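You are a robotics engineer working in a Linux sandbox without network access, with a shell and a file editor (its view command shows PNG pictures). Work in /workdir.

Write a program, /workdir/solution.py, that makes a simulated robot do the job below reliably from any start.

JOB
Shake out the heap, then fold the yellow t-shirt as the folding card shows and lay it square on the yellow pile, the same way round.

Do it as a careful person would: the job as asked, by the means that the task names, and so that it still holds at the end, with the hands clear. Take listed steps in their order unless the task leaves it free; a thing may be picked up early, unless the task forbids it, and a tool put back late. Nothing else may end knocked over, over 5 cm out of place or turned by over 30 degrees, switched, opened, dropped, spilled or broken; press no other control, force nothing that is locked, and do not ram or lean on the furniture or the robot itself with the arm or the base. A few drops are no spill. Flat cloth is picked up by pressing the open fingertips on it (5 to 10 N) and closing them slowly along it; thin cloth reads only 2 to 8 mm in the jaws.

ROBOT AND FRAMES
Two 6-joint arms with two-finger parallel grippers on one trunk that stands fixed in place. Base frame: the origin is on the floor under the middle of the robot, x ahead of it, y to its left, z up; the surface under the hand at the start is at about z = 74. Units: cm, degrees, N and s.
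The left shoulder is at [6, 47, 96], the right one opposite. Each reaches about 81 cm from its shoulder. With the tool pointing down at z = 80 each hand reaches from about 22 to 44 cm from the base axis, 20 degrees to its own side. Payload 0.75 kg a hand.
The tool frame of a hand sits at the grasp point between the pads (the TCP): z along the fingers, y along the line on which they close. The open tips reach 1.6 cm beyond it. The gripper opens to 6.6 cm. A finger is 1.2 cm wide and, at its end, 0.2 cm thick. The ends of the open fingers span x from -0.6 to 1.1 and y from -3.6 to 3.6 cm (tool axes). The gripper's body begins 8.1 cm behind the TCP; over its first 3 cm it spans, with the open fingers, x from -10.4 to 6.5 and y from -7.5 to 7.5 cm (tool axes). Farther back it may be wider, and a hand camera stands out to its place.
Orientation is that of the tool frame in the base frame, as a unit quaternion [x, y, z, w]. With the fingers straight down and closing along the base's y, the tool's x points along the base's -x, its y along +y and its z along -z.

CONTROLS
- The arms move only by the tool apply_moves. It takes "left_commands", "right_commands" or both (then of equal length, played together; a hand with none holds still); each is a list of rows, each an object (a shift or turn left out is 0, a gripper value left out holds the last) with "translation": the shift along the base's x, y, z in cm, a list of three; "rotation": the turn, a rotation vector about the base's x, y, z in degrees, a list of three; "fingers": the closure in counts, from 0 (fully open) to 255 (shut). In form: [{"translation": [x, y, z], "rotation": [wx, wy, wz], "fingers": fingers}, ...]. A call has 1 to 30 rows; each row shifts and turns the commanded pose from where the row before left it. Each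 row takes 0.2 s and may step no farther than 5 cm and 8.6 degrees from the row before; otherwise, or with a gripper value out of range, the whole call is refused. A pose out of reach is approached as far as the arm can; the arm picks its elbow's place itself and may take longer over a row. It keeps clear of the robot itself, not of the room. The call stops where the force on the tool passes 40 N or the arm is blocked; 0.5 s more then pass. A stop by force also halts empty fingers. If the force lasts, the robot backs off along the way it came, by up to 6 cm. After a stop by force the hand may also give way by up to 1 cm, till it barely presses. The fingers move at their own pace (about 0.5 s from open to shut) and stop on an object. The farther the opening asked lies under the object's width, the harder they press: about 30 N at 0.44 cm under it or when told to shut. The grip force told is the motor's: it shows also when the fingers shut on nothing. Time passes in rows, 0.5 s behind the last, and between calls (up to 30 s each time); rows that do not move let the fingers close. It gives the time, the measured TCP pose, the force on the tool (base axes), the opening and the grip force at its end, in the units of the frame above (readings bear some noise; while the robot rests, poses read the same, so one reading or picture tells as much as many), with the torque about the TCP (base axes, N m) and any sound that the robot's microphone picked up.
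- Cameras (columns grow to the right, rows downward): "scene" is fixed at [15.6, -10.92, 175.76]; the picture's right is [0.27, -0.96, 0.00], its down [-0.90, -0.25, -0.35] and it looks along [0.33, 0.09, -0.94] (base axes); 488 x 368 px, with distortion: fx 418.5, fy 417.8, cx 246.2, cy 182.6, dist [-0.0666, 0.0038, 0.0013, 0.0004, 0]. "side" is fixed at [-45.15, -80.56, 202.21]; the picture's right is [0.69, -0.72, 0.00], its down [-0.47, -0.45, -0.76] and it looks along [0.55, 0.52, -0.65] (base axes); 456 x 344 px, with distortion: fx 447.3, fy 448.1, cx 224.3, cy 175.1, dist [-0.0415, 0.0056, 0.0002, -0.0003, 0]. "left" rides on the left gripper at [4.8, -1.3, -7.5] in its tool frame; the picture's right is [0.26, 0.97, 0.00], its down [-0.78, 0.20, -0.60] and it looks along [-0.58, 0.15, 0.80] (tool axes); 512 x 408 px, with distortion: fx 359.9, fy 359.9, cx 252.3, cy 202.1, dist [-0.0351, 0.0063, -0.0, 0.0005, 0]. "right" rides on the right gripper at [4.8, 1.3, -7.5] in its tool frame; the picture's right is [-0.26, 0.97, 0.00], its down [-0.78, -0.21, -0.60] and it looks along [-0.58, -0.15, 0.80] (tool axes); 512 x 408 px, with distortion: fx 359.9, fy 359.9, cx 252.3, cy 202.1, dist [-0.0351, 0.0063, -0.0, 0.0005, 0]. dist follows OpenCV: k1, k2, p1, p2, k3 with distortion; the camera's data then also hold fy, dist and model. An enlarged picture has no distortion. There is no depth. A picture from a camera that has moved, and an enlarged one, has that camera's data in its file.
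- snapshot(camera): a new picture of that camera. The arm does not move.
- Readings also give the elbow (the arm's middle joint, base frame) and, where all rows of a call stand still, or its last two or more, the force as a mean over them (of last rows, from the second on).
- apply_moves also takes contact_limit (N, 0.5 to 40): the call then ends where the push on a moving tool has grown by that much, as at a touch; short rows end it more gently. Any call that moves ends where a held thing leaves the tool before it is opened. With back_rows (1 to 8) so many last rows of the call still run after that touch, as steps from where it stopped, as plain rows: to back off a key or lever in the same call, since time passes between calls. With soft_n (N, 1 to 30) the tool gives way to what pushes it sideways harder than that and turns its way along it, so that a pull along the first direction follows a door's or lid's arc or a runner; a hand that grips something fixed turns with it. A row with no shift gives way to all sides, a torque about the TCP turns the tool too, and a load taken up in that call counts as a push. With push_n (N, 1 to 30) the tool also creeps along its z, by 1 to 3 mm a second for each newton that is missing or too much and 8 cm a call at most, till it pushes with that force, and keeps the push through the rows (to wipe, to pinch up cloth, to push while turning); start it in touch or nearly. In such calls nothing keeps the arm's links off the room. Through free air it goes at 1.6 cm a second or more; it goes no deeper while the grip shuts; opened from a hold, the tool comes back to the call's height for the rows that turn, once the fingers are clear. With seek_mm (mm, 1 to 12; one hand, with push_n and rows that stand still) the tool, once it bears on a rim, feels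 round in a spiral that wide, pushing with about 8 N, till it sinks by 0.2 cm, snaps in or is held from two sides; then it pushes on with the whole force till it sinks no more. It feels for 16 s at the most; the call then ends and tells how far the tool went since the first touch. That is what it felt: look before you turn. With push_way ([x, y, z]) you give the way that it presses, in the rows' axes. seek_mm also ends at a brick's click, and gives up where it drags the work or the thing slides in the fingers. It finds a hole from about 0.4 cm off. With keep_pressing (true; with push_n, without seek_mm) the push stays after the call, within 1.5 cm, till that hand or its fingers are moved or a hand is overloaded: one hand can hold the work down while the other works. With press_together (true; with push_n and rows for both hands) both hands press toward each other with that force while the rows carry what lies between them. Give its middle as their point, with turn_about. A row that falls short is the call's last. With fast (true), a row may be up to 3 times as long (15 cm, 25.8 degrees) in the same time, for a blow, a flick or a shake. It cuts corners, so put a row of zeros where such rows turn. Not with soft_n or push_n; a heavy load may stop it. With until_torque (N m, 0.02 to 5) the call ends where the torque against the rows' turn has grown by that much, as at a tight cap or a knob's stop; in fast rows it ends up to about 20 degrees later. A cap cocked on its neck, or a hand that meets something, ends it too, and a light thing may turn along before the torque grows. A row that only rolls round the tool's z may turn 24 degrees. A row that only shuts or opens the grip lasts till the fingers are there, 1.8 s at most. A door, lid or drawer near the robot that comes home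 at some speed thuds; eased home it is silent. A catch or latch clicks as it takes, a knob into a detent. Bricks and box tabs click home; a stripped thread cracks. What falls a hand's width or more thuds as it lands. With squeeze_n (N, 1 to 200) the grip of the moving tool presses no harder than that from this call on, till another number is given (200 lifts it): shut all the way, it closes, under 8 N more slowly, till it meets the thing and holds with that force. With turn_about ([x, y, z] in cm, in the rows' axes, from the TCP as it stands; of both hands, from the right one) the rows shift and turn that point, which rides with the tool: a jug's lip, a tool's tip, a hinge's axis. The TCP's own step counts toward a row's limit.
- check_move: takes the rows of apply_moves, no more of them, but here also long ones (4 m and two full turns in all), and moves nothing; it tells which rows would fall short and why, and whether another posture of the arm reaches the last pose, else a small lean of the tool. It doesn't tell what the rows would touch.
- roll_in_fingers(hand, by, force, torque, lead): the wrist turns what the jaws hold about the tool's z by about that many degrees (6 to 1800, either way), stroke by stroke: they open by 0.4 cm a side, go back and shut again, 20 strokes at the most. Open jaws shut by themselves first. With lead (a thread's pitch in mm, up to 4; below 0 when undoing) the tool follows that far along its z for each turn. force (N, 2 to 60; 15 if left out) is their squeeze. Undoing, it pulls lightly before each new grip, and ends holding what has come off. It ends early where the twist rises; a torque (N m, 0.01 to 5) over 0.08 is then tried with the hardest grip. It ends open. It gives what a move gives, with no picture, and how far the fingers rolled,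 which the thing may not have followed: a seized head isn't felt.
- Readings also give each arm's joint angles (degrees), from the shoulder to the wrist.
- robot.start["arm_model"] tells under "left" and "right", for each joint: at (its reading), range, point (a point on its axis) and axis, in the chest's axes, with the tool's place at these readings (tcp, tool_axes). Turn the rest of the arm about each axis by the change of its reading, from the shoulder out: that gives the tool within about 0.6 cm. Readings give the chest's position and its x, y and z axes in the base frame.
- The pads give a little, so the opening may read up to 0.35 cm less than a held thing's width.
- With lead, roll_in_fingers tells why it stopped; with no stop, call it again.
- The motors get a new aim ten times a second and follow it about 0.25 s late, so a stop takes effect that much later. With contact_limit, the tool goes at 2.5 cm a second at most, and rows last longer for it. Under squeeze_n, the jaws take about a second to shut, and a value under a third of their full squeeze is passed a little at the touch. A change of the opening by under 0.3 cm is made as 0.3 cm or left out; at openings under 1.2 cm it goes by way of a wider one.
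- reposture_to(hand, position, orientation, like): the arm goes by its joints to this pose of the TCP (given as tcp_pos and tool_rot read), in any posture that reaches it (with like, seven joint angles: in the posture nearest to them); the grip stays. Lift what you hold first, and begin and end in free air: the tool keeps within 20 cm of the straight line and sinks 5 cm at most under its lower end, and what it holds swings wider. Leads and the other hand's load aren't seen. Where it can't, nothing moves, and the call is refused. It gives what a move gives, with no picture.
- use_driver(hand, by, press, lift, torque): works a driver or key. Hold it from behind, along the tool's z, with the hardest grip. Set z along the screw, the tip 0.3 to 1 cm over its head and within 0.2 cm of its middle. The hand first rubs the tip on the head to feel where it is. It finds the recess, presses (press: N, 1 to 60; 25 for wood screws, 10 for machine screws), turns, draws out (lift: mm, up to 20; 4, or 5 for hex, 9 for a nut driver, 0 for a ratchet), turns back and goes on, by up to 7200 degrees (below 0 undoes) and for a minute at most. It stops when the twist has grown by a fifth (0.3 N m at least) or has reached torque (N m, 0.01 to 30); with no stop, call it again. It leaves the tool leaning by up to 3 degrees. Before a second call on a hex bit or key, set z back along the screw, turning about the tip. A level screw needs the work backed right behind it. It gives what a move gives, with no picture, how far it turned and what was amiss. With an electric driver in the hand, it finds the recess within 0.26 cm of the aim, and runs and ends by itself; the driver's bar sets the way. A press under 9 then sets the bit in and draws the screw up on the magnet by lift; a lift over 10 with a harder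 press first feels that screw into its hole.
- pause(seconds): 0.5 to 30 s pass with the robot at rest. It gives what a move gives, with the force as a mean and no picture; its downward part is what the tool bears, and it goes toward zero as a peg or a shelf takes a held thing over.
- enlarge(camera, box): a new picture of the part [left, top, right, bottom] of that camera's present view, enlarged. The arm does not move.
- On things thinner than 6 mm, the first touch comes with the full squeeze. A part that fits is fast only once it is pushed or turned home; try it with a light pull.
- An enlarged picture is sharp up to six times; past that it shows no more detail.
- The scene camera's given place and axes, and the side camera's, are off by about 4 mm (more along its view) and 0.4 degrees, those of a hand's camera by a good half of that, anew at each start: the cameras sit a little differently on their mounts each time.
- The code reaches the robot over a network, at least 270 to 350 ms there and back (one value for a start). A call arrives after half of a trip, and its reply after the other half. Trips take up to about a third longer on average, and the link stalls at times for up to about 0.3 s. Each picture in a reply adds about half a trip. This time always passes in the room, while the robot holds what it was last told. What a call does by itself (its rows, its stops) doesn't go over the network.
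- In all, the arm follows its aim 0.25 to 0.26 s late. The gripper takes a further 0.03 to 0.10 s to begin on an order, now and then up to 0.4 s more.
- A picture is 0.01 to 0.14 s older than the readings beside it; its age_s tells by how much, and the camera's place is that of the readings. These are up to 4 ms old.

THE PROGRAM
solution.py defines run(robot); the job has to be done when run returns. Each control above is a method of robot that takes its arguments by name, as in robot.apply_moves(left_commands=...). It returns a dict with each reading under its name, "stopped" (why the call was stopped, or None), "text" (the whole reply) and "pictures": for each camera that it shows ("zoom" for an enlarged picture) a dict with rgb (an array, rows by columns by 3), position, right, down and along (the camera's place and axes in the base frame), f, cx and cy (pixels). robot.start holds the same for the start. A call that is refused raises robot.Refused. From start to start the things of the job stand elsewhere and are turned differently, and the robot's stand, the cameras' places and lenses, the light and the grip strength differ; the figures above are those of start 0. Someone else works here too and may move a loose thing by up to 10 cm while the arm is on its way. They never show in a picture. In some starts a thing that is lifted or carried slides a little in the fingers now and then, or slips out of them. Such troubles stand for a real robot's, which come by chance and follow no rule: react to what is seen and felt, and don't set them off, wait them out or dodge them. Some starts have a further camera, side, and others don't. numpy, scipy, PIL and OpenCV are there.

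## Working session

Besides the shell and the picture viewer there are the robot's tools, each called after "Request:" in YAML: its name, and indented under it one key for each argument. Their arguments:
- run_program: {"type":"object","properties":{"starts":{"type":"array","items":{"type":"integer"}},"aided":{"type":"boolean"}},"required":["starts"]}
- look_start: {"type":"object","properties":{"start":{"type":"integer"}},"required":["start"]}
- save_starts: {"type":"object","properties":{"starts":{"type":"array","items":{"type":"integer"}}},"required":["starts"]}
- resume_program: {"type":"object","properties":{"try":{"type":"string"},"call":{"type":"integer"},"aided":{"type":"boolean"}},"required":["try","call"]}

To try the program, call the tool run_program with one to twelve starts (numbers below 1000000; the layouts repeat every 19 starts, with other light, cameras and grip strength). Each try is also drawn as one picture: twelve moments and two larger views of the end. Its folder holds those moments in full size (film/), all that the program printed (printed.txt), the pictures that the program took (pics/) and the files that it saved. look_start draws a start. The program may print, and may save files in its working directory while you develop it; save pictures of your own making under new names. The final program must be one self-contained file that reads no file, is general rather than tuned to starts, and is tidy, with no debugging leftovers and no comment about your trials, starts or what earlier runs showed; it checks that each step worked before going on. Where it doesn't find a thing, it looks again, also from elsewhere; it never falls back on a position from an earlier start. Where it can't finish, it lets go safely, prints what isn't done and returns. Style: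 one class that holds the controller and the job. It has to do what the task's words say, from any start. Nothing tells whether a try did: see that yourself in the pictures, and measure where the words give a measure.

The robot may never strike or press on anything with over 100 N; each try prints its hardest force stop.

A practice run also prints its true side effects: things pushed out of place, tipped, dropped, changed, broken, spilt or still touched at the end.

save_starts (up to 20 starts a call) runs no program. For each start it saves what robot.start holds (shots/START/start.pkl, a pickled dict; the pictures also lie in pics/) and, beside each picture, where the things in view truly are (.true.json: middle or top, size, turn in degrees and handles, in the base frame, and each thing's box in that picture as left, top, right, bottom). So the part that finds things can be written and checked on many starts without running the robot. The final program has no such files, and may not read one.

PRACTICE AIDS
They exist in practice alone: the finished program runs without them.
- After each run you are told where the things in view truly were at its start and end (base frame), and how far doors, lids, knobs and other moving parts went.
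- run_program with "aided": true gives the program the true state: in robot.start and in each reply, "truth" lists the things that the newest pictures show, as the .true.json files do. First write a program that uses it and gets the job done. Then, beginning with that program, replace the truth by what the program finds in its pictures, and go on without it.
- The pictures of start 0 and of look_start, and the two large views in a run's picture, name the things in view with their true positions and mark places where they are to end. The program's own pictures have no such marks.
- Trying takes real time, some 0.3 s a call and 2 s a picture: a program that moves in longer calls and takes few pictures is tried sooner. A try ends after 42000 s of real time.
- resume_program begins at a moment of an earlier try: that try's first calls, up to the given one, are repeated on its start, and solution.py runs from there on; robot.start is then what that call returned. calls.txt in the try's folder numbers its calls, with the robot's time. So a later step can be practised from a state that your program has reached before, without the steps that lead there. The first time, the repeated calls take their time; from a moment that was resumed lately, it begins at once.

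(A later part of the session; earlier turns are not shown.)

```bash
cd /workdir; ls; wc src/*.py dev/*.py | tail -40; cat src/a_base.py
```

```text
__pycache__
dev
pics
runs
shots
solution.py
src
start0
tmp
   137    468   7357 dev/core1.py
   180    641  10684 dev/core2.py
    22    162   1183 dev/e1.py
    19    204   1389 dev/e10s.py
    27     35   1158 dev/e2.py
    14     92    775 dev/e2s.py
    82    215   4393 dev/e3.py
    11     84    718 dev/e3s.py
    33     72   2058 dev/e4.py
     6     37    304 dev/e4s.py
   153    420   9592 dev/e5.py
     5     11    116 dev/e5s.py
    17     66   1140 dev/e6.py
     9     41    403 dev/e6s.py
    29     90   1923 dev/e7.py
     4     14    144 dev/e7s.py
    31     58   1644 dev/e8.py
    15    136    964 dev/e8s.py
     7     20    188 dev/e9s.py
    26     64   1417 dev/geo.py
    30    111   2004 dev/mock.py
    31    132   2232 dev/mock2.py
    11     53    799 dev/mock3.py
    14     52    730 dev/mont.py
    14     55    785 dev/off.py
    10     46    717 dev/pinches.py
    31    128   2365 dev/rev.py
    25     57   1394 dev/see0.py
    14     81    993 dev/show.py
    32    102   2353 dev/stereo.py
    15    116   1003 dev/v1.py
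    26    171   1419 dev/v2.py
    13     51    496 dev/v3.py
    21    105   1000 dev/v4.py
   144   1106  10393 dev/wrap.py
   122    872   8375 dev/wrap_v2.py
   134   1044   9690 dev/wrap_v3c.py
   143   1094  10294 dev/wrap_v3f.py
   260   3262  21605 dev/x.py
 13562  84414 731341 total
"""Shake out a t-shirt, fold it as the card shows and lay it square on its pile.

Lengths are in cm and angles in degrees. A hand's pose is six numbers: the place
of its fingertips, the lean of its fingers (a vector in the table's plane) and
its twist (the bearing of the side that faces away from its camera).
"""
from contextlib import suppress
from functools import partial
from itertools import islice, product
from types import SimpleNamespace

import cv2
import numpy as np
from scipy import ndimage
from scipy.spatial import cKDTree
from scipy.spatial.transform import Rotation
from scipy.stats import siegelslopes

HANDS = ('left', 'right')
MOST_ATTEMPTS, PATIENCE = 12, 1800
TABLE = 74.0
UP, RISE = np.eye(3)[2], np.eye(6)[2]
ROBOT_FRONT, FURTHEST, DECK_EDGE = 19.4, 70.0, (18.0, 82.0)
SHOULDER = {'left': np.array([6.0, 47.0, 96.0]), 'right': np.array([6.0, -47.0, 96.0])}
PARKED = {'left': (20, 62, 104), 'right': (20, -66, 104)}
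UPPER_ARM, FOREARM, HAND, FINGERTIP = 30.6, 30.0, 21.6, 1.6
FULL_OPENING, PLAIN_SPEED = 6.6, 4.5
FINGERS_DOWN = Rotation.from_quat([0, 1, 0, 0])
LEANS = np.array(sorted(np.arange(-60, 130.5, 0.5), key=abs))

# Likely errors: five joints of each arm, then the scene camera's place and direction.
ERROR_SIZES = np.r_[np.radians([1.5, 1.0, 1.0, 3.5, 2.0] * 2), [0.4] * 3, np.radians([0.4] * 3)]

# The flat shirt, as (across, toward the collar) from the middle between its sleeve tips.
HALF_OUTLINE = np.array([(0, 10.6), (5.8, 12.5), (14.7, 8.8), (21, 5), (26, 0),
                         (21, -7.8), (17, -7), (17, -35), (0, -35)])
OUTLINE = np.vstack([HALF_OUTLINE, HALF_OUTLINE[-2::-1] * (-1, 1)])
SLEEVE_TIP, HEM_CORNER, MID_SHOULDER = HALF_OUTLINE[4], HALF_OUTLINE[7], np.array([12, 9.9])

# A folded shirt, as (across, toward the collar) from its middle.
FOLDED_HALF = np.array([10.1, 12.2])
PRINT_SPOT = np.array([0.4, -3.1])
PILE_SKEW = -3.5
PILE_TOP = TABLE + 4.1

# Pictures are redrawn as top views on this grid.
PIXELS, FAR_LEFT, GRID_SHAPE = 5, np.array([90.0, 65.0]), (400, 680)


def expect(condition, complaint):
    if not condition:
        raise RuntimeError(complaint)


def norm(v):
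    return np.linalg.norm(v, axis=-1)


def unit(v):
    return np.asarray(v, float) / np.maximum(norm(v), 1e-9)[..., None]


def heading(angle):
    return np.stack([np.cos(np.radians(angle)), np.sin(np.radians(angle))], -1)


def bearing(v):
    return np.degrees(np.arctan2(v[1], v[0]))


def wrap(angle, period=360):
    return (angle + period / 2) % period - period / 2


def at(point, z):
    return np.array([point[0], point[1], z], float)


def axes(angle):
    """Rows: a shirt's across and collar directions, when its collar points along angle."""
    return np.array([heading(angle + 90), heading(angle)])


def place(local, frame):
    """From a shirt's own coordinates to the table's; frame is (x, y, collar bearing)."""
    return frame[:2] + np.asarray(local) @ axes(frame[2])


def local(points, frame):
    return (np.asarray(points)[..., :2] - frame[:2]) @ axes(frame[2]).T


# ---------------------------------------------------------------- arm geometry

def swing(lean):
    lean = np.asarray(lean, float)
    return Rotation.from_rotvec(np.stack([lean[..., 1], -lean[..., 0], 0 * lean[..., 0]], -1), degrees=True)


def lean_of(direction):
    return unit(direction[:2]) * np.degrees(np.arctan2(norm(direction[:2]), -direction[2]))


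def orientation(pose):
    return swing(pose[3:5]) * Rotation.from_euler('z', pose[5], degrees=True) * FINGERS_DOWN


def outward(hand, point):
    return bearing(np.asarray(point)[:2] - SHOULDER[hand][:2])


def limbs(hand, tip, direction):
    """The wrist as seen from the shoulder, and the forearm's direction."""
    wrist = tip - HAND * direction - SHOULDER[hand]
    span = norm(wrist)
    bend = np.arccos(np.clip((FOREARM ** 2 + span ** 2 - UPPER_ARM ** 2) / (2 * FOREARM * span), -1, 1))
    pitch = (np.arctan2(wrist[..., 2], norm(wrist[..., :2])) - bend)[..., None]
    return wrist, np.concatenate([unit(wrist[..., :2]) * np.cos(pitch), np.sin(pitch)], -1)


def arm_can(hand, tip, leans, stretch=57.5):
    """For each lean: the arm reaches tip, and its wrist stays bent downward."""
    direction = swing(leans).apply(-UP)
    wrist, forearm = limbs(hand, tip, direction)
    straight = (direction * forearm).sum(-1)
    downward = (np.cross(forearm, direction) * np.cross(UP, wrist)).sum(-1) > 0
    return ((norm(wrist) <= stretch) & (norm(wrist[..., :2]) > 14) & downward
            & (straight < np.cos(np.radians(15))) & (straight > -0.4))


def wrist_turn(hand, pose):
    """The angle of an arm's last joint."""
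    rotation, roughly = orientation(pose), pose[5] - outward(hand, pose)
    direction = rotation.apply(UP)
    x, y, _ = rotation.inv().apply(np.cross(limbs(hand, pose[:3], direction)[1], direction))
    return roughly + wrap(bearing((y, -x)) - roughly)


def within_reach(hand, pose):
    """The nearest pose that the arm can take: leaning first, and only then falling short."""
    pose = np.array(pose, float)
    for _ in range(200):
        away = pose[:3] - SHOULDER[hand]
        leans = pose[3:5] + LEANS[:, None] * unit(away[:2])
        for stretch in (57.5, 58.2, 58.8):
            possible = arm_can(hand, pose[:3], leans, stretch)
            if possible.any():
                pose[3:5] = leans[possible.argmax()]
                turn = wrist_turn(hand, pose)
                pose[5] += np.clip(turn, -168, 168) - turn
                return pose
        pose[:2] -= 0.25 * unit(away[:2]) * np.sign(norm(away) - 45)
    return pose


def bulk(hand, pose):
    """Balls that enclose a gripper and its forearm: their middles and radii."""
    rotation = orientation(pose)
    wrist, forearm = limbs(hand, pose[:3], rotation.apply(UP))
    gripper = pose[:3] + rotation.apply([(0, 0, -11), (0, 0, -16), (-8, 0, -11.5)])
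    middles = np.vstack([gripper, SHOULDER[hand] + wrist - np.array([[0], [8], [16]]) * forearm])
    return middles, np.array([6.3, 6.3, 3.2, 5, 4.5, 4.5])


def off_deck(pose):
    """How far a gripper stays from the deck that carries the arms."""
    parts = pose[:3] + orientation(pose).apply([(-8, 0, -11.5), (5, 0, -9.5), (0, 5, -11.2), (0, -5, -11.2), (0, 0, -18)])
    return (norm(np.maximum(parts[:, ::2] - DECK_EDGE, 0)) - (3.2, 2, 3.2, 3.2, 5)).min()


def clearance(one, other):
    return (norm(one[0][:, None] - other[0]) - one[1][:, None] - other[1]).min()


def kept_apart(poses):
    """Poses for both hands, with the grippers leaning away from each other as far as is needed."""
    poses = {hand: within_reach(hand, pose) for hand, pose in poses.items()}
    for _ in range(20):
        left, right = (bulk(hand, poses[hand]) for hand in HANDS)
        if clearance(left, right) > 1.2:
            break
        apart = unit((left[0][0] - right[0][0])[:2]) + (0, 1)
        for hand, sign in zip(HANDS, (-1, 1)):
            leaned = within_reach(hand, poses[hand] + np.r_[0, 0, 0, 2 * sign * apart, 0])
            if off_deck(leaned) > 1:
                poses[hand] = leaned
    return poses


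def resampled(route, where, marks=None):
    marks = np.linspace(0, 1, len(route)) if marks is None else marks
    return np.stack([np.interp(where, marks, column) for column in np.transpose(route)], -1)


def arc(start, end, height):
    """Poses from start to end along half an ellipse."""
    angle = np.linspace(0, np.pi, 13)[1:, None]
    return start + (end - start) * (1 - np.cos(angle)) / 2 + np.sin(angle) * height * RISE


def trailing(length, height, friction=0.7):
    """How far behind a hand the end of a cloth lies, when the hand draws it over the table at that height."""
    middle = length + friction * height
    lying = middle - np.sqrt(middle ** 2 - length ** 2 + height ** 2)
    tension = friction * lying + 1e-6
    return lying + tension * np.arcsinh((length - lying) / tension)


def error_terms(hand, tip, direction, camera):
    """How errors of the arms' joints and of the camera's mount shift a hand in the picture, and turn it."""
    wrist, forearm = limbs(hand, tip, direction)
    level = unit(np.cross(UP, wrist))
    joint_axes = np.array([UP, level, level, forearm, unit(np.cross(forearm, direction))])
    pivots = SHOULDER[hand] + np.array([0 * UP, 0 * UP, wrist - FOREARM * forearm, wrist, wrist])
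    own = slice(5 * HANDS.index(hand), 5 * HANDS.index(hand) + 5)
    shift, turn = np.zeros((2, 3, len(ERROR_SIZES)))
    shift[:, own], turn[:, own] = np.cross(joint_axes, tip - pivots).T, joint_axes.T
    ray = tip - camera
    shift[:, 10:] = np.hstack([np.eye(3), np.cross(np.eye(3), ray).T])
    return shift[:2] - np.outer(ray[:2] / ray[2], shift[2]), turn


def fit_errors(terms, measured):
    """The most plausible errors that explain the measurements; stray ones count for little."""
    terms, measured = np.array(terms) * ERROR_SIZES / 0.12, np.array(measured) / 0.12
    weight = np.ones(len(measured))
    for _ in range(10):
        errors = np.linalg.solve(terms.T * weight @ terms + np.eye(len(ERROR_SIZES)), terms.T * weight @ measured)
        weight = 1 / (1 + ((terms @ errors - measured) / 2) ** 2)
    return errors * ERROR_SIZES


# ---------------------------------------------------------------- pictures

def to_cell(points):
    return ((FAR_LEFT - np.asarray(points)[..., :2]) * PIXELS)[..., ::-1]


def from_cell(cells):
    return FAR_LEFT - np.asarray(cells)[..., ::-1] / PIXELS


GRID = from_cell(np.stack(np.meshgrid(np.arange(GRID_SHAPE[1]), np.arange(GRID_SHAPE[0])), -1))


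def sample(image, points):
    cells = np.moveaxis(to_cell(points)[..., ::-1], -1, 0)
    return ndimage.map_coordinates(image.astype(np.float32), cells.reshape(2, -1), order=1).reshape(cells.shape[1:])


def disc(radius):
    size = 2 * round(radius * PIXELS) + 1
    return cv2.getStructuringElement(cv2.MORPH_ELLIPSE, (size, size))


def grow(mask, radius):
    return cv2.dilate(mask.astype(np.uint8), disc(radius)) > 0


def shrink(mask, radius):
    return cv2.erode(mask.astype(np.uint8), disc(radius)) > 0


def depth_in(mask):
    """Distance from the mask's border: positive inside it, negative outside."""
    inside, outside = (cv2.distanceTransform(m.astype(np.uint8), cv2.DIST_L2, 5) for m in (mask, ~mask))
    return (inside - outside - np.where(mask, 0.5, -0.5)) / PIXELS


def largest(mask):
    labels, count = ndimage.label(mask)
    return labels == 1 + np.bincount(labels.ravel())[1:].argmax() if count else mask


def border(mask):
    return mask & ~ndimage.binary_erosion(mask)


def normals(mask, points):
    """The ways out of a mask at points on its border."""
    down, right = np.gradient(ndimage.gaussian_filter(depth_in(mask), 0.8 * PIXELS))
    return unit(np.stack([sample(down, points), sample(right, points)], -1))


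def cloth_in(view):
    cloth = ndimage.binary_fill_holes(shrink(grow(view.yellow, 0.4), 0.4) | grow(view.purple, 0.6) & grow(view.yellow, 6))
    return cloth & (GRID[..., 0] > ROBOT_FRONT) & (GRID[..., 0] < FURTHEST)


def project(picture, points):
    offset = np.asarray(points, float) - picture['position']
    x, y = (offset @ picture[axis] / (offset @ picture['along']) for axis in ('right', 'down'))
    if picture.get('dist') is not None:
        k1, k2, p1, p2, k3 = picture['dist']
        r2 = x * x + y * y
        gain = 1 + k1 * r2 + k2 * r2 ** 2 + k3 * r2 ** 3
        x, y = (x * gain + 2 * p1 * x * y + p2 * (r2 + 2 * x * x),
                y * gain + p1 * (r2 + 2 * y * y) + 2 * p2 * x * y)
    return np.stack([picture['f'] * x + picture['cx'], picture.get('fy', picture['f']) * y + picture['cy']], -1)


def wood_tint(green, tint, seen):
    """The table's tint at each brightness: it fades where sunlight nearly blinds the camera."""
    even = ndimage.maximum_filter(green, 7) - ndimage.minimum_filter(green, 7) < 0.13 * green
    plain = seen & even & (green > 60)
    counts = np.histogram2d(green[plain], tint[plain], [np.arange(0, 261, 4), np.arange(0.1, 0.581, 0.01)])[0]
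    counts = ndimage.gaussian_filter(counts, (0.7, 1.2))
    commonest = 11 + counts[:, 11:].sum(0).argmax()
    first = counts[:, commonest].argmax()
    ridge = np.zeros(len(counts))
    for levels in (range(first, len(counts)), range(first, -1, -1)):
        index = commonest
        for level in levels:
            lowest = max(index - 4, 0)
            near = counts[level, lowest:index + 4]
            if near.max() > 4:
                index = lowest + near.argmax()
            ridge[level] = 0.105 + 0.01 * index
    return np.interp(green, np.arange(2, 260, 4), ndimage.gaussian_filter1d(ridge, 1))


def glaring_cloth(glare, cloth, blue):
    """The glare that lies on cloth: an edge parts it from the table, and it is not just as bright as that."""
    near = glare & (depth_in(cloth) > -9) & (GRID[..., 0] < FURTHEST - 10)
    calm = shrink(ndimage.gaussian_gradient_magnitude(np.log(blue), 2) < 0.015, 0.2) & ~cloth
    table = ndimage.binary_propagation(calm & ~grow(near | cloth, 1.2), mask=calm)
    brightest = ndimage.maximum_filter(ndimage.gaussian_filter(blue, 2) * table, 6 * PIXELS)
    alike = (blue > 0.86 * brightest) & (blue < 1.05 * brightest) & ~cloth
    near &= ~grow(ndimage.binary_propagation(table, mask=table | alike), 0.4)
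    patches = grow(shrink(grow(cloth | near, 1.0), 1.8), 1.0) & grow(shrink(near, 0.2), 1.6)
    return ndimage.binary_propagation(cloth, mask=cloth | patches)


def top_view(picture, z=TABLE + 0.4):
    """The picture as seen from straight above at height z, sorted by colour."""
    points = np.dstack([GRID, np.full(GRID_SHAPE, z)])
    pixels = project(picture, points).astype(np.float32)
    ahead = unit(points - picture['position']) @ picture['along'] > 0.6
    seen = ahead & ((pixels > 1) & (pixels < np.array(picture['rgb'].shape[1::-1]) - 2)).all(-1)
    rgb = cv2.remap(picture['rgb'], pixels[..., 0], pixels[..., 1], cv2.INTER_LINEAR, borderMode=cv2.BORDER_REPLICATE)
    red, green, blue = np.moveaxis(cv2.GaussianBlur(rgb.astype(np.float32), (0, 0), 0.9) + 2, -1, 0)
    tint = np.log(green / blue)
    excess = tint - wood_tint(green, tint, seen)
    white = max(np.percentile(green[seen], 99.9), 215)
    warm = seen & (red > 0.96 * np.minimum(green, np.percentile(red[seen], 99.5)))
    tinted = warm & (green > 30) & (excess > np.clip(0.0033 * (white - green), 0.035, 0.19))
    wood = warm & (green > 45) & (excess > -0.13) & (tint > 0.14)
    plain = green[shrink(wood & ~tinted, 1.5) & (abs(excess) < 0.06)]
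    glare = warm & (green > min(np.percentile(np.r_[plain, 255], 99.7) + 2, max(white - 14, 224)))
    yellow = tinted & (excess > 0.07)
    yellow |= glaring_cloth(glare | tinted & (green > white - 22), shrink(yellow, 0.3), blue)
    wood &= ~yellow
    purple = seen & (tint < -0.12) & (red > 1.1 * green)
    return SimpleNamespace(rgb=rgb, green=green, seen=seen, yellow=yellow, wood=wood, purple=purple)


def merged(first, *others):
    """One top view: where the first does not reach, the table and the cloth that the others show fill in."""
    shown = [shrink(first.seen, 0.4)] + [shrink(view.seen, 0.4) & (view.wood | view.yellow | view.purple) for view in others]
    cells = np.argmax(shown, 0), *np.indices(GRID_SHAPE)
    return SimpleNamespace(**{name: np.array([vars(view)[name] for view in (first, *others)])[cells] for name in vars(first)})


def find_fingertips(picture, tip, rotation):
    """Where an enlarged picture shows the end of the shut fingers, at the height of tip."""
    red, _, blue = np.moveaxis(cv2.GaussianBlur(picture['rgb'].astype(np.float32), (0, 0), 1.5) + 2, -1, 0)
    warmth, background = np.log(red / blue), np.percentile(red, 70)
    darkest = red <= np.percentile(red, 5)
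    grey = (abs(warmth - np.median(warmth[darkest]) - 0.05) < 0.3) & (red < 0.72 * background)
    pixels = np.argwhere(largest(ndimage.binary_opening(grey, iterations=2)))[:, ::-1]
    if len(pixels) < 200:
        return None
    origin, behind, beside = project(picture, [tip, tip - rotation.apply(UP), tip + rotation.apply([1, 0, 0])])
    basis = np.array([origin - behind, beside - origin])
    along, across = np.linalg.solve(basis.T, (pixels - origin).T)
    end = np.sort(along)[-10]
    across = across[abs(along - end + 0.5) < 0.08]
    if len(across) < 5 or not 1.05 < np.ptp(across) < 2.0:
        return None
    u, v = origin + np.array([end, (across.min() + across.max()) / 2 + 0.1]) @ basis
    ray = (np.array(picture['along']) + np.array(picture['right']) * (u - picture['cx']) / picture['f']
           + np.array(picture['down']) * (v - picture['cy']) / picture['f'])
    found = picture['position'] + ray * (tip[2] - picture['position'][2]) / ray[2]
    return found[:2] if norm(found - tip) < 4.5 else None


def find_front_edge(view):
    """The table's front edge, as its distance from the robot and the bearing of its normal.

    It is the clearest sharp and straight change of colour between the robot and the cloth;
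    where there is none, the table comes right up to the robot.
    """
    red, green, blue = np.moveaxis(np.log(view.rgb + 4.0), -1, 0)
    cloth = largest(shrink(view.yellow, 1))
    angles, distances, along = np.arange(-54.0, 55.0), np.arange(16, 48, 0.25), np.arange(-50.0, 50.0)
    lines = np.array([distances[:, None, None] * heading(a) + along[:, None] * heading(a + 90) for a in angles])
    wood = sample(view.wood & shrink(view.seen, 1.5) & ~grow(view.yellow, 2), lines)[:, 8:] > 0.5
    change = 0
    for shade, step in ((green, 0.3), (red - green, 0.05), (green - blue, 0.2)):
        values = sample(shade, lines)
        slope = (np.clip((values[:, 6:-2] - values[:, 2:-6]) / step, -1, 1) * wood).sum(-1)
        further_in = np.roll(slope, -6, 1)
        change += (slope - further_in) ** 2 * (abs(slope) > abs(further_in))
    distances = distances[4:-4]
    possible = (distances > ROBOT_FRONT) & (distances < (GRID[cloth] @ heading(angles).T).min(0, initial=40)[:, None])
    score = change * distances * possible * (change == ndimage.maximum_filter(change, (5, 9)))
    row, column = np.unravel_index(score.argmax(), score.shape)
    return (distances[column], angles[row]) if change[row, column] > 37 ** 2 else (ROBOT_FRONT, 0)


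def find_folded(view, print_spot, near=None):
    """The frame of the folded shirt whose print shows in a view at its height, or None."""
    cloth = ndimage.binary_fill_holes(view.yellow | view.purple)
    evidence = ndimage.gaussian_filter(cloth.astype(np.float32) - (~cloth & view.wood), 1.5)
    steps = np.linspace(-1, 1, 13)[:, None]
    sides = [(steps * (0.5 * sign, 8) + (9.7 * sign + 0.2, 0), (sign, 0)) for sign in (1, -1)]
    sides += [(steps * (7.5, 0) + (0, 11.6 * sign - 0.3), (0, sign)) for sign in (1, -1)]
    rim, away = np.vstack([p for p, _ in sides]), np.repeat([d for _, d in sides], len(steps), 0)
    skew = np.array([0, 0, PILE_SKEW])
    offsets = np.linspace(0.3, 2.1, 7)[:, None, None] * away
    angles = np.arange(-180, 180, 0.5) if near is None else near[2] + np.arange(-50, 50, 0.5)
    labels, count = ndimage.label(view.purple & cloth)
    best, best_score = None, 0.45
    for label in range(1, count + 1):
        spot = GRID[labels == label]
        if not 18 < len(spot) / PIXELS ** 2 < 42 or (near is not None and norm(spot.mean(0) - near[:2]) > 20):
            continue
        frames = np.array([np.r_[spot.mean(0) - print_spot @ axes(angle), angle] for angle in angles])
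        contrast = sample(evidence, np.array([place([rim - offsets, rim + offsets], frame + skew) for frame in frames]))
        score = ndimage.gaussian_filter1d((contrast[:, 0] - contrast[:, 1]).mean((1, 2)) / 2, 3)
        if score.max() > best_score:
            best, best_score = frames[score.argmax()], score.max()
    return best


def register(points, outline, frame, hold_turn=0.0):
    """Fit a frame so that the points lie on the outline. Returns it and the points' distances."""
    tree, frame = cKDTree(outline), np.array(frame, float)
    for scale in np.geomspace(4, 0.7, 60):
        own = local(points, frame)
        distance, nearest = tree.query(own)
        weight = 1 / (1 + (distance / scale) ** 2)
        weight /= weight.sum()
        here, there = own - weight @ own, outline[nearest] - weight @ outline[nearest]
        turn = np.arctan2(weight @ (here[:, 0] * there[:, 1] - here[:, 1] * there[:, 0]),
                          weight @ (here * there).sum(-1) + hold_turn)
        middle = place(weight @ own, frame)
        frame[2] += np.degrees(turn)
        frame[:2] = middle - (weight @ outline[nearest]) @ axes(frame[2])
    return frame, distance


def traced(corners, step=0.2):
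    """Points all along the line through some corners."""
    return np.vstack([np.linspace(a, b, int(norm(b - a) / step) + 1, endpoint=False) for a, b in zip(corners, corners[1:])])


def furthest(points, direction):
    """The corner of a set of points that lies furthest in a direction."""
    reach = points @ unit(direction)
    return points[reach > reach.max() - 0.25].mean(0)


def find_sleeve(shirt, where=True):
    """A sleeve that lies flat, with its tip in a region: that tip, its side of the shirt and the collar's bearing; or None."""
    depth, tips, angles = depth_in(shirt), GRID[border(shirt) & where][::3], np.arange(0, 360, 4.0)
    shape = traced(np.vstack([HALF_OUTLINE[1:7], (17, -13)]), 1.0)[3:] - SLEEVE_TIP
    best, least = None, 0.49
    for side in (1, -1):
        turns = np.array([axes(angle) * [[side], [1]] for angle in angles])
        misfit = np.minimum(abs(sample(depth, tips[:, None, None] + shape @ turns)), 2.5).mean(-1)
        misfit += sample(depth, tips[:, None] + (-8, 1) @ turns) < 2
        if misfit.min() < least:
            tip, turn = np.unravel_index(misfit.argmin(), misfit.shape)
            corner = furthest(GRID[shirt & (norm(GRID - tips[tip]) < 4)], turns[turn, 0])
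            best, least = SimpleNamespace(tip=corner, side=side, collar=angles[turn]), misfit.min()
    return best


def loose_corner(shirt):
    """A sleeve's tip, or the far corner of the part that sticks out furthest, or else the cloth's right end."""
    sleeve = find_sleeve(shirt)
    if sleeve:
        return sleeve.tip
    radius = min(5.0, 0.8 * depth_in(shirt).max())
    body = largest(grow(shrink(shirt, radius), radius))
    length = -depth_in(body) * shirt
    if length.max() < 3.2:
        return furthest(GRID[shirt], (0, -1))
    end = GRID.reshape(-1, 2)[length.argmax()]
    part = shirt & (length > 0.4 * length.max()) & (norm(GRID - end) < 9)
    return furthest(GRID[part], unit(end - GRID[body].mean(0)) + (0.9, 0))


def trailing_corner(shirt):
    """The corner that hung lowest, when the shirt has been trailed to the right."""
    return furthest(GRID[shirt], (-0.2, 1))


def free_corner(where, beyond, shirt):
    """The corner that lies free in a region, further ahead than beyond, when the shirt is draped from two others."""
    sleeve = find_sleeve(shirt, where)
    if sleeve:
        return sleeve.tip
    bluntness = cv2.filter2D(shirt.astype(np.float32), -1, disc(4) / disc(4).sum())
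    bluntness[~border(shirt)] = 1
    sharpest = where & (bluntness < 0.38) & (bluntness == ndimage.minimum_filter(bluntness, 5 * PIXELS))
    return min(GRID[sharpest & (GRID[..., 0] > beyond)], key=lambda corner: corner[1],
               default=furthest(GRID[shirt & where], (1, 0.1)))


def far_left_corner(shirt):
    return furthest(GRID[shirt], (1, 1))


def hem_lies_free(beyond, shirt):
    """Whether the shirt is draped from both its sleeves, so that all of its hem lies further ahead than beyond."""
    x, y = GRID[shirt].T
    return x.max() > beyond and np.ptp(y[abs(x - x.max() + 6) < 0.3]) > 30 and not find_sleeve(shirt)


def half_spans(frame):
    """How far a folded shirt reaches from its middle along the table's x and y."""
    return FOLDED_HALF @ abs(axes(frame[2]))


def after_push(frame, way, length, turn):
    """Where a folded shirt gets to if it is pushed along the bearing way while it turns steadily."""
    return frame + np.r_[length * heading(way + turn / 2), turn]


def pile_distance(one, other):
    return np.hypot(norm(one[:2] - other[:2]), wrap(one[2] - other[2]) / 6)
```

```bash
cd /workdir; wc src/b_job.py; sed -n 1,330p src/b_job.py
```

```text
  964  6401 54103 src/b_job.py


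class ShirtFolder:
    """The controller and the job."""

    def __init__(self, robot):
        self.robot, self.state = robot, robot.start
        self.scene = robot.start['pictures']['scene']
        self.errors = np.zeros(len(ERROR_SIZES))
        self.aim, self.sent, self.held = {}, {}, set()
        self.view = self.shirt = self.rim = None
        self.free = self.obstacles = self.edge = self.right_limit = None
        self.frame = self.pile = self.side_shift = None
        self.pile_top, self.print_spot, self.pile_was = PILE_TOP, PRINT_SPOT, []
        for hand in HANDS:
            self.resync(hand)

    # ------------------------------------------------------------ moving

    def call(self, control, **arguments):
        reply = getattr(self.robot, control)(**arguments)
        if 'left_tcp_pos' in reply:
            self.state = reply
        return reply

    def reading(self, hand):
        rotation = Rotation.from_quat(self.state[hand + '_tool_rot'])
        direction = rotation.apply(UP)
        tip, lean = self.state[hand + '_tcp_pos'] + FINGERTIP * direction, lean_of(direction)
        twist = bearing((swing(lean).inv() * rotation).apply([-1, 0, 0]))
        return np.r_[tip, lean, outward(hand, tip) + wrap(twist - outward(hand, tip))]

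    def width(self, hand):
        return self.state[hand + '_gripper_width']

    def error(self, hand, pose):
        """What a pose that the motors read lacks, to be the pose that the scene camera sees."""
        direction = swing(pose[3:5]).apply(-UP)
        shift, turn = error_terms(hand, pose[:3], direction, self.scene['position'])
        turned = Rotation.from_rotvec(turn @ self.errors).apply(direction)
        return np.r_[shift @ self.errors, 0, lean_of(turned) - pose[3:5], 0]

    def where(self, hand):
        return self.reading(hand) + self.error(hand, self.reading(hand))

    def for_motors(self, hand, pose):
        return within_reach(hand, pose - self.error(hand, within_reach(hand, pose)))

    def resync(self, hand):
        self.sent[hand], self.aim[hand] = self.reading(hand), self.where(hand)

    def lag(self, hand):
        """How far the soft arm trails its command."""
        return np.r_[np.clip(self.sent[hand] - self.reading(hand), -2.2, 2.2)[:3], 0, 0, 0]

    def gap(self):
        return norm((self.where('left') - self.where('right'))[:3])

    def raised(self, hands, height):
        return {hand: self.aim[hand] + height * RISE for hand in hands}

    def carrying(self, hand, point, lean=(0, 0), twist=None):
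        """A pose at point, twisted as asked or as now, as far as that is easy on the wrist."""
        twist = self.aim[hand][5] if twist is None else twist
        return np.r_[point, lean, np.clip(twist, outward(hand, point) - 150, outward(hand, point) + 150)]

    def rows(self, leg, hands, speed):
        """Rows for one leg: it may name poses for hands, an opening and a least number of rows."""
        routes = {hand: np.vstack([self.aim[hand], leg.get(hand, self.aim[hand])]) for hand in hands}
        count = max(len(route) + int(norm(np.diff(route * (3, 3, 3, 1, 1, 1), axis=0)).sum() / 6)
                    for route in routes.values())
        paths = {hand: np.array([self.sent[hand]] + [self.for_motors(hand, pose) if hand in leg else self.sent[hand]
                                                     for pose in resampled(route, np.linspace(0, 1, count)[1:])])
                 for hand, route in routes.items()}
        steps = np.diff(list(paths.values()), axis=1)
        turns = (norm(steps[..., 3:5]) + abs(steps[..., 5])) / (21 if speed > PLAIN_SPEED else 7.5)
        effort = np.r_[0, np.cumsum(np.maximum(norm(steps[..., :3]) / speed, turns).max(0) + 1e-6)]
        marks = np.linspace(0, effort[-1], 1 + max(int(np.ceil(effort[-1])), leg.get('rows', 1)))
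        rows = {}
        for hand in hands:
            poses = resampled(paths[hand], marks, effort)
            turned = Rotation.concatenate([orientation(pose) for pose in poses])
            shifts = np.diff(poses[:, :3] - FINGERTIP * turned.apply(UP), axis=0)
            rotations = (turned[1:] * turned[:-1].inv()).as_rotvec(degrees=True)
            rows[hand] = [{'translation': shift.tolist(), 'rotation': rotation.tolist()}
                          for shift, rotation in zip(shifts, rotations)]
            if 'opening' in leg:
                opening = leg['opening'][hand] if isinstance(leg['opening'], dict) else leg['opening']
                rows[hand][0]['fingers'] = round(255 * (1 - opening / FULL_OPENING))
            self.aim[hand], self.sent[hand] = routes[hand][-1], poses[-1]
        return rows

    def move(self, *legs, speed=PLAIN_SPEED, leeway=4.5, **options):
        """Play legs one after another; speed is in cm a row. Raises if stopped or if a grip is lost."""
        hands = [hand for hand in HANDS if any(hand in leg for leg in legs)]
        parts = [self.rows(leg, hands, leg.get('speed', speed)) for leg in legs]
        rows = {hand + '_commands': [row for part in parts for row in part[hand]] for hand in hands}
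        if max(leg.get('speed', speed) for leg in legs) > PLAIN_SPEED:
            options['fast'] = True
        for first in range(0, len(rows[hands[0] + '_commands']), 30):
            self.call('apply_moves', **{name: some[first:first + 30] for name, some in rows.items()}, **options)
            if self.state['stopped']:
                break
        astray = [hand for hand in hands if norm((self.sent[hand] - self.reading(hand))[:3]) > leeway]
        for hand in hands if self.state['stopped'] else astray:
            self.resync(hand)
        emptied = {hand for hand in self.held if self.width(hand) < 0.02}
        self.held -= emptied
        expect(not emptied, 'the shirt slipped from the fingers')
        expect(not self.state['stopped'], f"a move was stopped ({self.state['stopped']})")
        expect(not astray, 'a hand did not get where it was sent')

    def follow(self, stages, **options):
        """Take both hands through a list of poses for the two."""
        self.move({hand: [poses[hand] for poses in stages] for hand in HANDS}, **options)

    def park(self, *hands):
        hands = hands or HANDS
        self.move({hand: self.aim[hand] + max(88 - self.aim[hand][2], 0) * RISE for hand in hands},
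                  {hand: np.r_[PARKED[hand], 0, 0, outward(hand, PARKED[hand])] for hand in hands}, speed=12, leeway=15)
        for hand in hands:
            if norm(self.lag(hand)) > 1.3:
                self.resync(hand)

    def press(self, force, down, *legs):
        """Press the fingertips down from the given poses, and keep them pressed through the legs."""
        self.move(down, {'rows': 4}, *legs, push_n=force, push_way=[0, 0, -1], squeeze_n=60)
        for hand in down:
            self.sent[hand][2] = self.aim[hand][2] = self.reading(hand)[2] - 0.6

    def let_go(self, *hands):
        """Open the hands, draw them back along their fingers and take them out of the view."""
        self.held -= set(hands)
        back = {hand: self.aim[hand] + np.r_[swing(self.aim[hand][3:5]).apply(5.5 * UP), 0, 0, 0] for hand in hands}
        for _ in range(2):
            with suppress(RuntimeError):
                self.move({'opening': 3.2, 'rows': 2}, back, {hand: pose + 4 * RISE for hand, pose in back.items()}, speed=3)
                break
        self.park(*hands)

    def smooth_and_let_go(self, *hands):
        """Open the fingers along the table, which undoes their pinch, and take the hands away."""
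        self.held -= set(hands)
        self.press(3, {hand: self.aim[hand] + self.lag(hand) - 0.5 * RISE for hand in hands}, {'opening': 4.5})
        self.let_go(*hands)

    def shake(self, *hands):
        down, up = self.raised(hands, -12), self.raised(hands, 0)
        self.move(down, {}, up, {}, down, {}, up, {}, speed=14)

    # ------------------------------------------------------------ looking

    def snapshot(self, camera):
        return self.call('snapshot', camera=camera)['pictures'][camera]

    def look(self, *others):
        """Find the pile, the shirt, and the part of the shirt's rim that shows against the table.

        Other pictures fill in what the scene camera does not show.
        """
        self.scene = self.snapshot('scene')
        pictures = [self.scene, *others]
        if self.side_shift is not None:
            side = self.snapshot('side')
            pictures.append({**side, 'position': side['position'] + self.side_shift})
        self.view = view = merged(*map(top_view, pictures))
        if 'left' not in self.held and self.print_spot is not None:
            piles = (find_folded(top_view(picture, self.pile_top), self.print_spot, self.pile) for picture in pictures)
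            self.pile = next((pile for pile in piles if pile is not None), self.pile)
        cloth, cover = cloth_in(view), self.pile_cover(0.8)
        fingers = bool(self.held) & (view.green < 0.6 * ndimage.maximum_filter(view.green, 5 * PIXELS))
        hidden = grow(shrink(~cloth & (fingers | ~view.wood), 0.4), 1.2) | grow(cover, 0.6)
        self.shirt = grow(largest(shrink(cloth & ~cover, 0.6)), 1.0) & cloth & ~cover
        self.rim = GRID[border(self.shirt) & ~hidden]

    def pile_cover(self, margin):
        """What the pile, with a margin round it, hides of the table."""
        camera, cover = np.array(self.scene['position']), np.zeros(GRID_SHAPE, bool)
        for z in (TABLE, self.pile_top) if self.pile is not None else ():
            spots = camera[:2] + (GRID - camera[:2]) * (camera[2] - z) / (camera[2] - TABLE)
            cover |= (abs(local(spots, self.pile)) < FOLDED_HALF + margin).all(-1)
        return cover

    def shirt_shows(self):
        return self.shirt.sum() > 100 * PIXELS ** 2

    def find_shirt(self):
        """Look until the shirt and the pile show; the last time also with the cameras of the free hands."""
        for hands in ((), (), sorted(set(HANDS) - self.held)):
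            self.look(*(picture for hand in hands for picture in self.pictures_from(hand)))
            if self.pile is not None and self.shirt_shows():
                return
        raise RuntimeError(f"the {'yellow pile' if self.pile is None else 'shirt'} is not to be seen")

    def pictures_from(self, hand):
        """Pictures of the table on a hand's own side, taken with its camera."""
        pictures = []
        for y in np.sign(SHOULDER[hand][1]) * np.array([12, 26, 40]):
            self.move({hand: np.r_[26, y, 104, 0, 0, 0], 'opening': FULL_OPENING}, {}, speed=10)
            picture, pose = dict(self.snapshot(hand)), self.reading(hand)
            error = self.error(hand, pose)
            turn = orientation(pose + error) * orientation(pose).inv()
            picture['position'] = pose[:3] + error[:3] + turn.apply(picture['position'] - pose[:3])
            pictures.append({**picture, **{axis: turn.apply(picture[axis]) for axis in ('right', 'down', 'along')}})
        self.park(hand)
        return pictures

    def survey(self):
        """Find the pile and the free part of the table, and learn where the hands truly are."""
        self.park()
        self.find_shirt()
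        self.edge, turn = find_front_edge(self.view)
        expect(abs(turn) < 28, 'the table does not lie in reach of both hands')
        self.find_free_table()
        self.calibrate()
        if not sample(self.view.seen, [(self.edge + 8, self.right_limit - 4), (50, self.right_limit - 4)]).all():
            self.bring_in_side_camera()
            self.find_shirt()
            self.find_free_table()

    def bring_in_side_camera(self):
        """Use the side camera, if there is one, lined up with the scene camera by the print on the pile."""
        if 'side' in self.robot.start['pictures']:
            pile = find_folded(top_view(self.snapshot('side'), PILE_TOP), PRINT_SPOT, self.pile)
            self.side_shift = at((0, 0) if pile is None else place(PRINT_SPOT, self.pile) - place(PRINT_SPOT, pile), 0)

    def find_free_table(self):
        """Note what part of the table is free, and where that ends on the right."""
        self.free = self.view.wood | self.view.yellow | self.view.purple
        self.obstacles = GRID[grow(shrink(~self.free, 1.0), 1.0) & (GRID[..., 0] > self.edge + 4)]
        x, y = self.obstacles.T
        self.right_limit = y[(x < 54) & (y < min(-10, GRID[self.shirt][:, 1].min() - 2))].max(initial=-65)

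    def far_limit(self, right, left):
        """Where the free table ends, ahead of the robot, between two values of y."""
        x, y = self.obstacles.T
        return x[(x > 52) & (y > right) & (y < left)].min(initial=90)

    def off_card(self, pose):
        """Whether a gripper stays clear of the card, which leans back from where the free table ends."""
        parts = pose[:3] + orientation(pose).apply([(0, 0, 0), (-11, 0, -11.5)])
        return all(x + 1.5 - 0.25 * (z - TABLE) < self.far_limit(y - 4, y + 4) for x, y, z in parts)

    def pile_side(self):
        return self.pile[1] - half_spans(self.pile)[1] - 0.7

    def showing_poses(self, hand):
        """Varied poses in which the scene camera sees the fingertips from the side, over the table."""
        random, camera = np.random.default_rng(0), np.array(self.scene['position'])
        side = 1 if hand == 'left' else -1
        low, high = np.array([33, -15, 88]), np.array([min(52, self.far_limit(-20, 30) - 12), 32, 92])
        backdrop = shrink(ndimage.binary_fill_holes(self.free) & (GRID[..., 0] > self.edge), 3)
        for _ in range(6000):
            tip = random.uniform(low, high) * (1, side, 1)
            lean = random.uniform(15, 55) * heading(random.uniform(0, 360))
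            pose = np.r_[tip, lean, outward(hand, tip) + random.uniform(-50, 50)]
            sight = orientation(pose).inv().apply(unit(camera - tip))
            if (abs(sight[1]) > 0.7 and -0.6 < sight[0] < 0.2 and arm_can(hand, tip, lean[None])[0]
                    and sample(backdrop, camera + (tip - camera) * (camera[2] - TABLE) / (camera[2] - tip[2])) > 0.5):
                yield pose

    def calibrate(self):
        """Fit the arms' errors to where the scene camera sees the fingertips."""
        terms, measured = [], []
        for hand in HANDS:
            wanted = len(measured) + 2 * 11
            for pose in islice(self.showing_poses(hand), 25):
                self.move({hand: pose, 'opening': 0}, {}, speed=10)
                tip, rotation = self.reading(hand)[:3], orientation(self.reading(hand))
                pixels = project(self.scene, tip + 6 * np.array([(1, 0, 0), (-1, 0, 0), (0, 1, 0), (0, -1, 0)]))
                box = np.clip([pixels.min(0), pixels.max(0)], 0, self.scene['rgb'].shape[1::-1]).astype(int)
                picture = self.call('enlarge', camera='scene', box=box.ravel().tolist())['pictures']['zoom']
                seen = find_fingertips(picture, tip, rotation)
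                if seen is not None:
                    terms.extend(error_terms(hand, tip, rotation.apply(UP), self.scene['position'])[0])
                    measured.extend(seen - tip[:2])
                if len(measured) == wanted:
                    break
            self.park(hand)
        if measured:
            self.errors = fit_errors(terms, measured)
        for hand in HANDS:
            self.aim[hand] = self.sent[hand] + self.error(hand, self.sent[hand])

    # ------------------------------------------------------------ gripping cloth

    def grip(self, hand, cost, pose, opening, sweep=(0, 0)):
        return SimpleNamespace(cost=cost, pose=pose, bulk=bulk(hand, pose), opening=opening, sweep=np.r_[sweep, 0, 0, 0, 0])

    def corner_grips(self, hand, corner, deeper=0.0, opening=3.5):
        """Pinches near a corner, with both fingertips level on the cloth."""
        depth, leans = depth_in(self.shirt) - deeper, np.arange(-10, 47, 2.0)
        spots = GRID[(norm(GRID - corner) < 5.5 + 2 * deeper) & (depth >= 1.2) & (GRID[..., 0] > self.edge + 1.2)][::2]
        error = self.error(hand, within_reach(hand, np.r_[corner, TABLE, 0, 0, 0]))[:3]
        for turn in np.arange(-96, 101, 8.0):
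            twist = outward(hand, corner) + turn
            jaw = heading(twist + 90) * opening / 2
            fit = spots[np.minimum(sample(depth, spots + jaw), sample(depth, spots - jaw)) >= 0.6]
            tips = np.column_stack([fit, np.full(len(fit), TABLE)])
            cost = norm(fit - corner)[:, None] + 0.02 * abs(leans) + 0.003 * abs(turn)
            cost[~arm_can(hand, tips[:, None] - error, leans[:, None] * heading(twist), 58.2)] = np.inf
            if np.isfinite(cost).any():
                spot, lean = np.unravel_index(cost.argmin(), cost.shape)
                pose = np.r_[tips[spot], leans[lean] * heading(twist), twist]
                if off_deck(pose) > 1:
                    yield self.grip(hand, cost.min(), pose, opening)

    def edge_grips(self, hand, spot, outer, opening, tilt, leeway=(-30, 30), most_turn=115, sweeps=True):
        """Pinches in which one finger stays on a spot, while the other comes from the bearing outer.

        That one is lower by tilt, runs along the table and sweeps the cloth's edge up against the first.
        """
        tip, leans = at(spot, TABLE), np.arange(-26, 47, 2.0)
        true_tip = tip - self.error(hand, within_reach(hand, np.r_[tip, 0, 0, 0]))[:3]
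        for turn in np.arange(-most_turn, most_turn + 1, 3.0):
            twist = outward(hand, spot) + turn
            askew = wrap(twist + 90 - outer, 180)
            way = heading(outer + askew)
            vectors = leans[:, None] * heading(twist) - tilt * way
            cost = (leans / 30) ** 2 + 0.001 * abs(turn) + (askew / 25) ** 2
            possible = np.flatnonzero(arm_can(hand, true_tip, vectors, 58.2) & (leeway[0] <= askew <= leeway[1])
                                      & arm_can(hand, true_tip + at(way * opening / 2, 0), vectors, 58.4))
            for index in possible[cost[possible].argsort()][::3]:
                pose = np.r_[tip, vectors[index], twist]
                if min(off_deck(pose), off_deck(pose + np.r_[way * opening / 2, 0, 0, 0, 0])) > 1:
                    yield self.grip(hand, cost[index], pose, opening, way * sweeps)

    def nearest_grips(self, hand, corner, deeper=0.0):
        """Pinches at a corner, or else as near to it as the hand can get."""
        rim = GRID[border(self.shirt)][::15]
```

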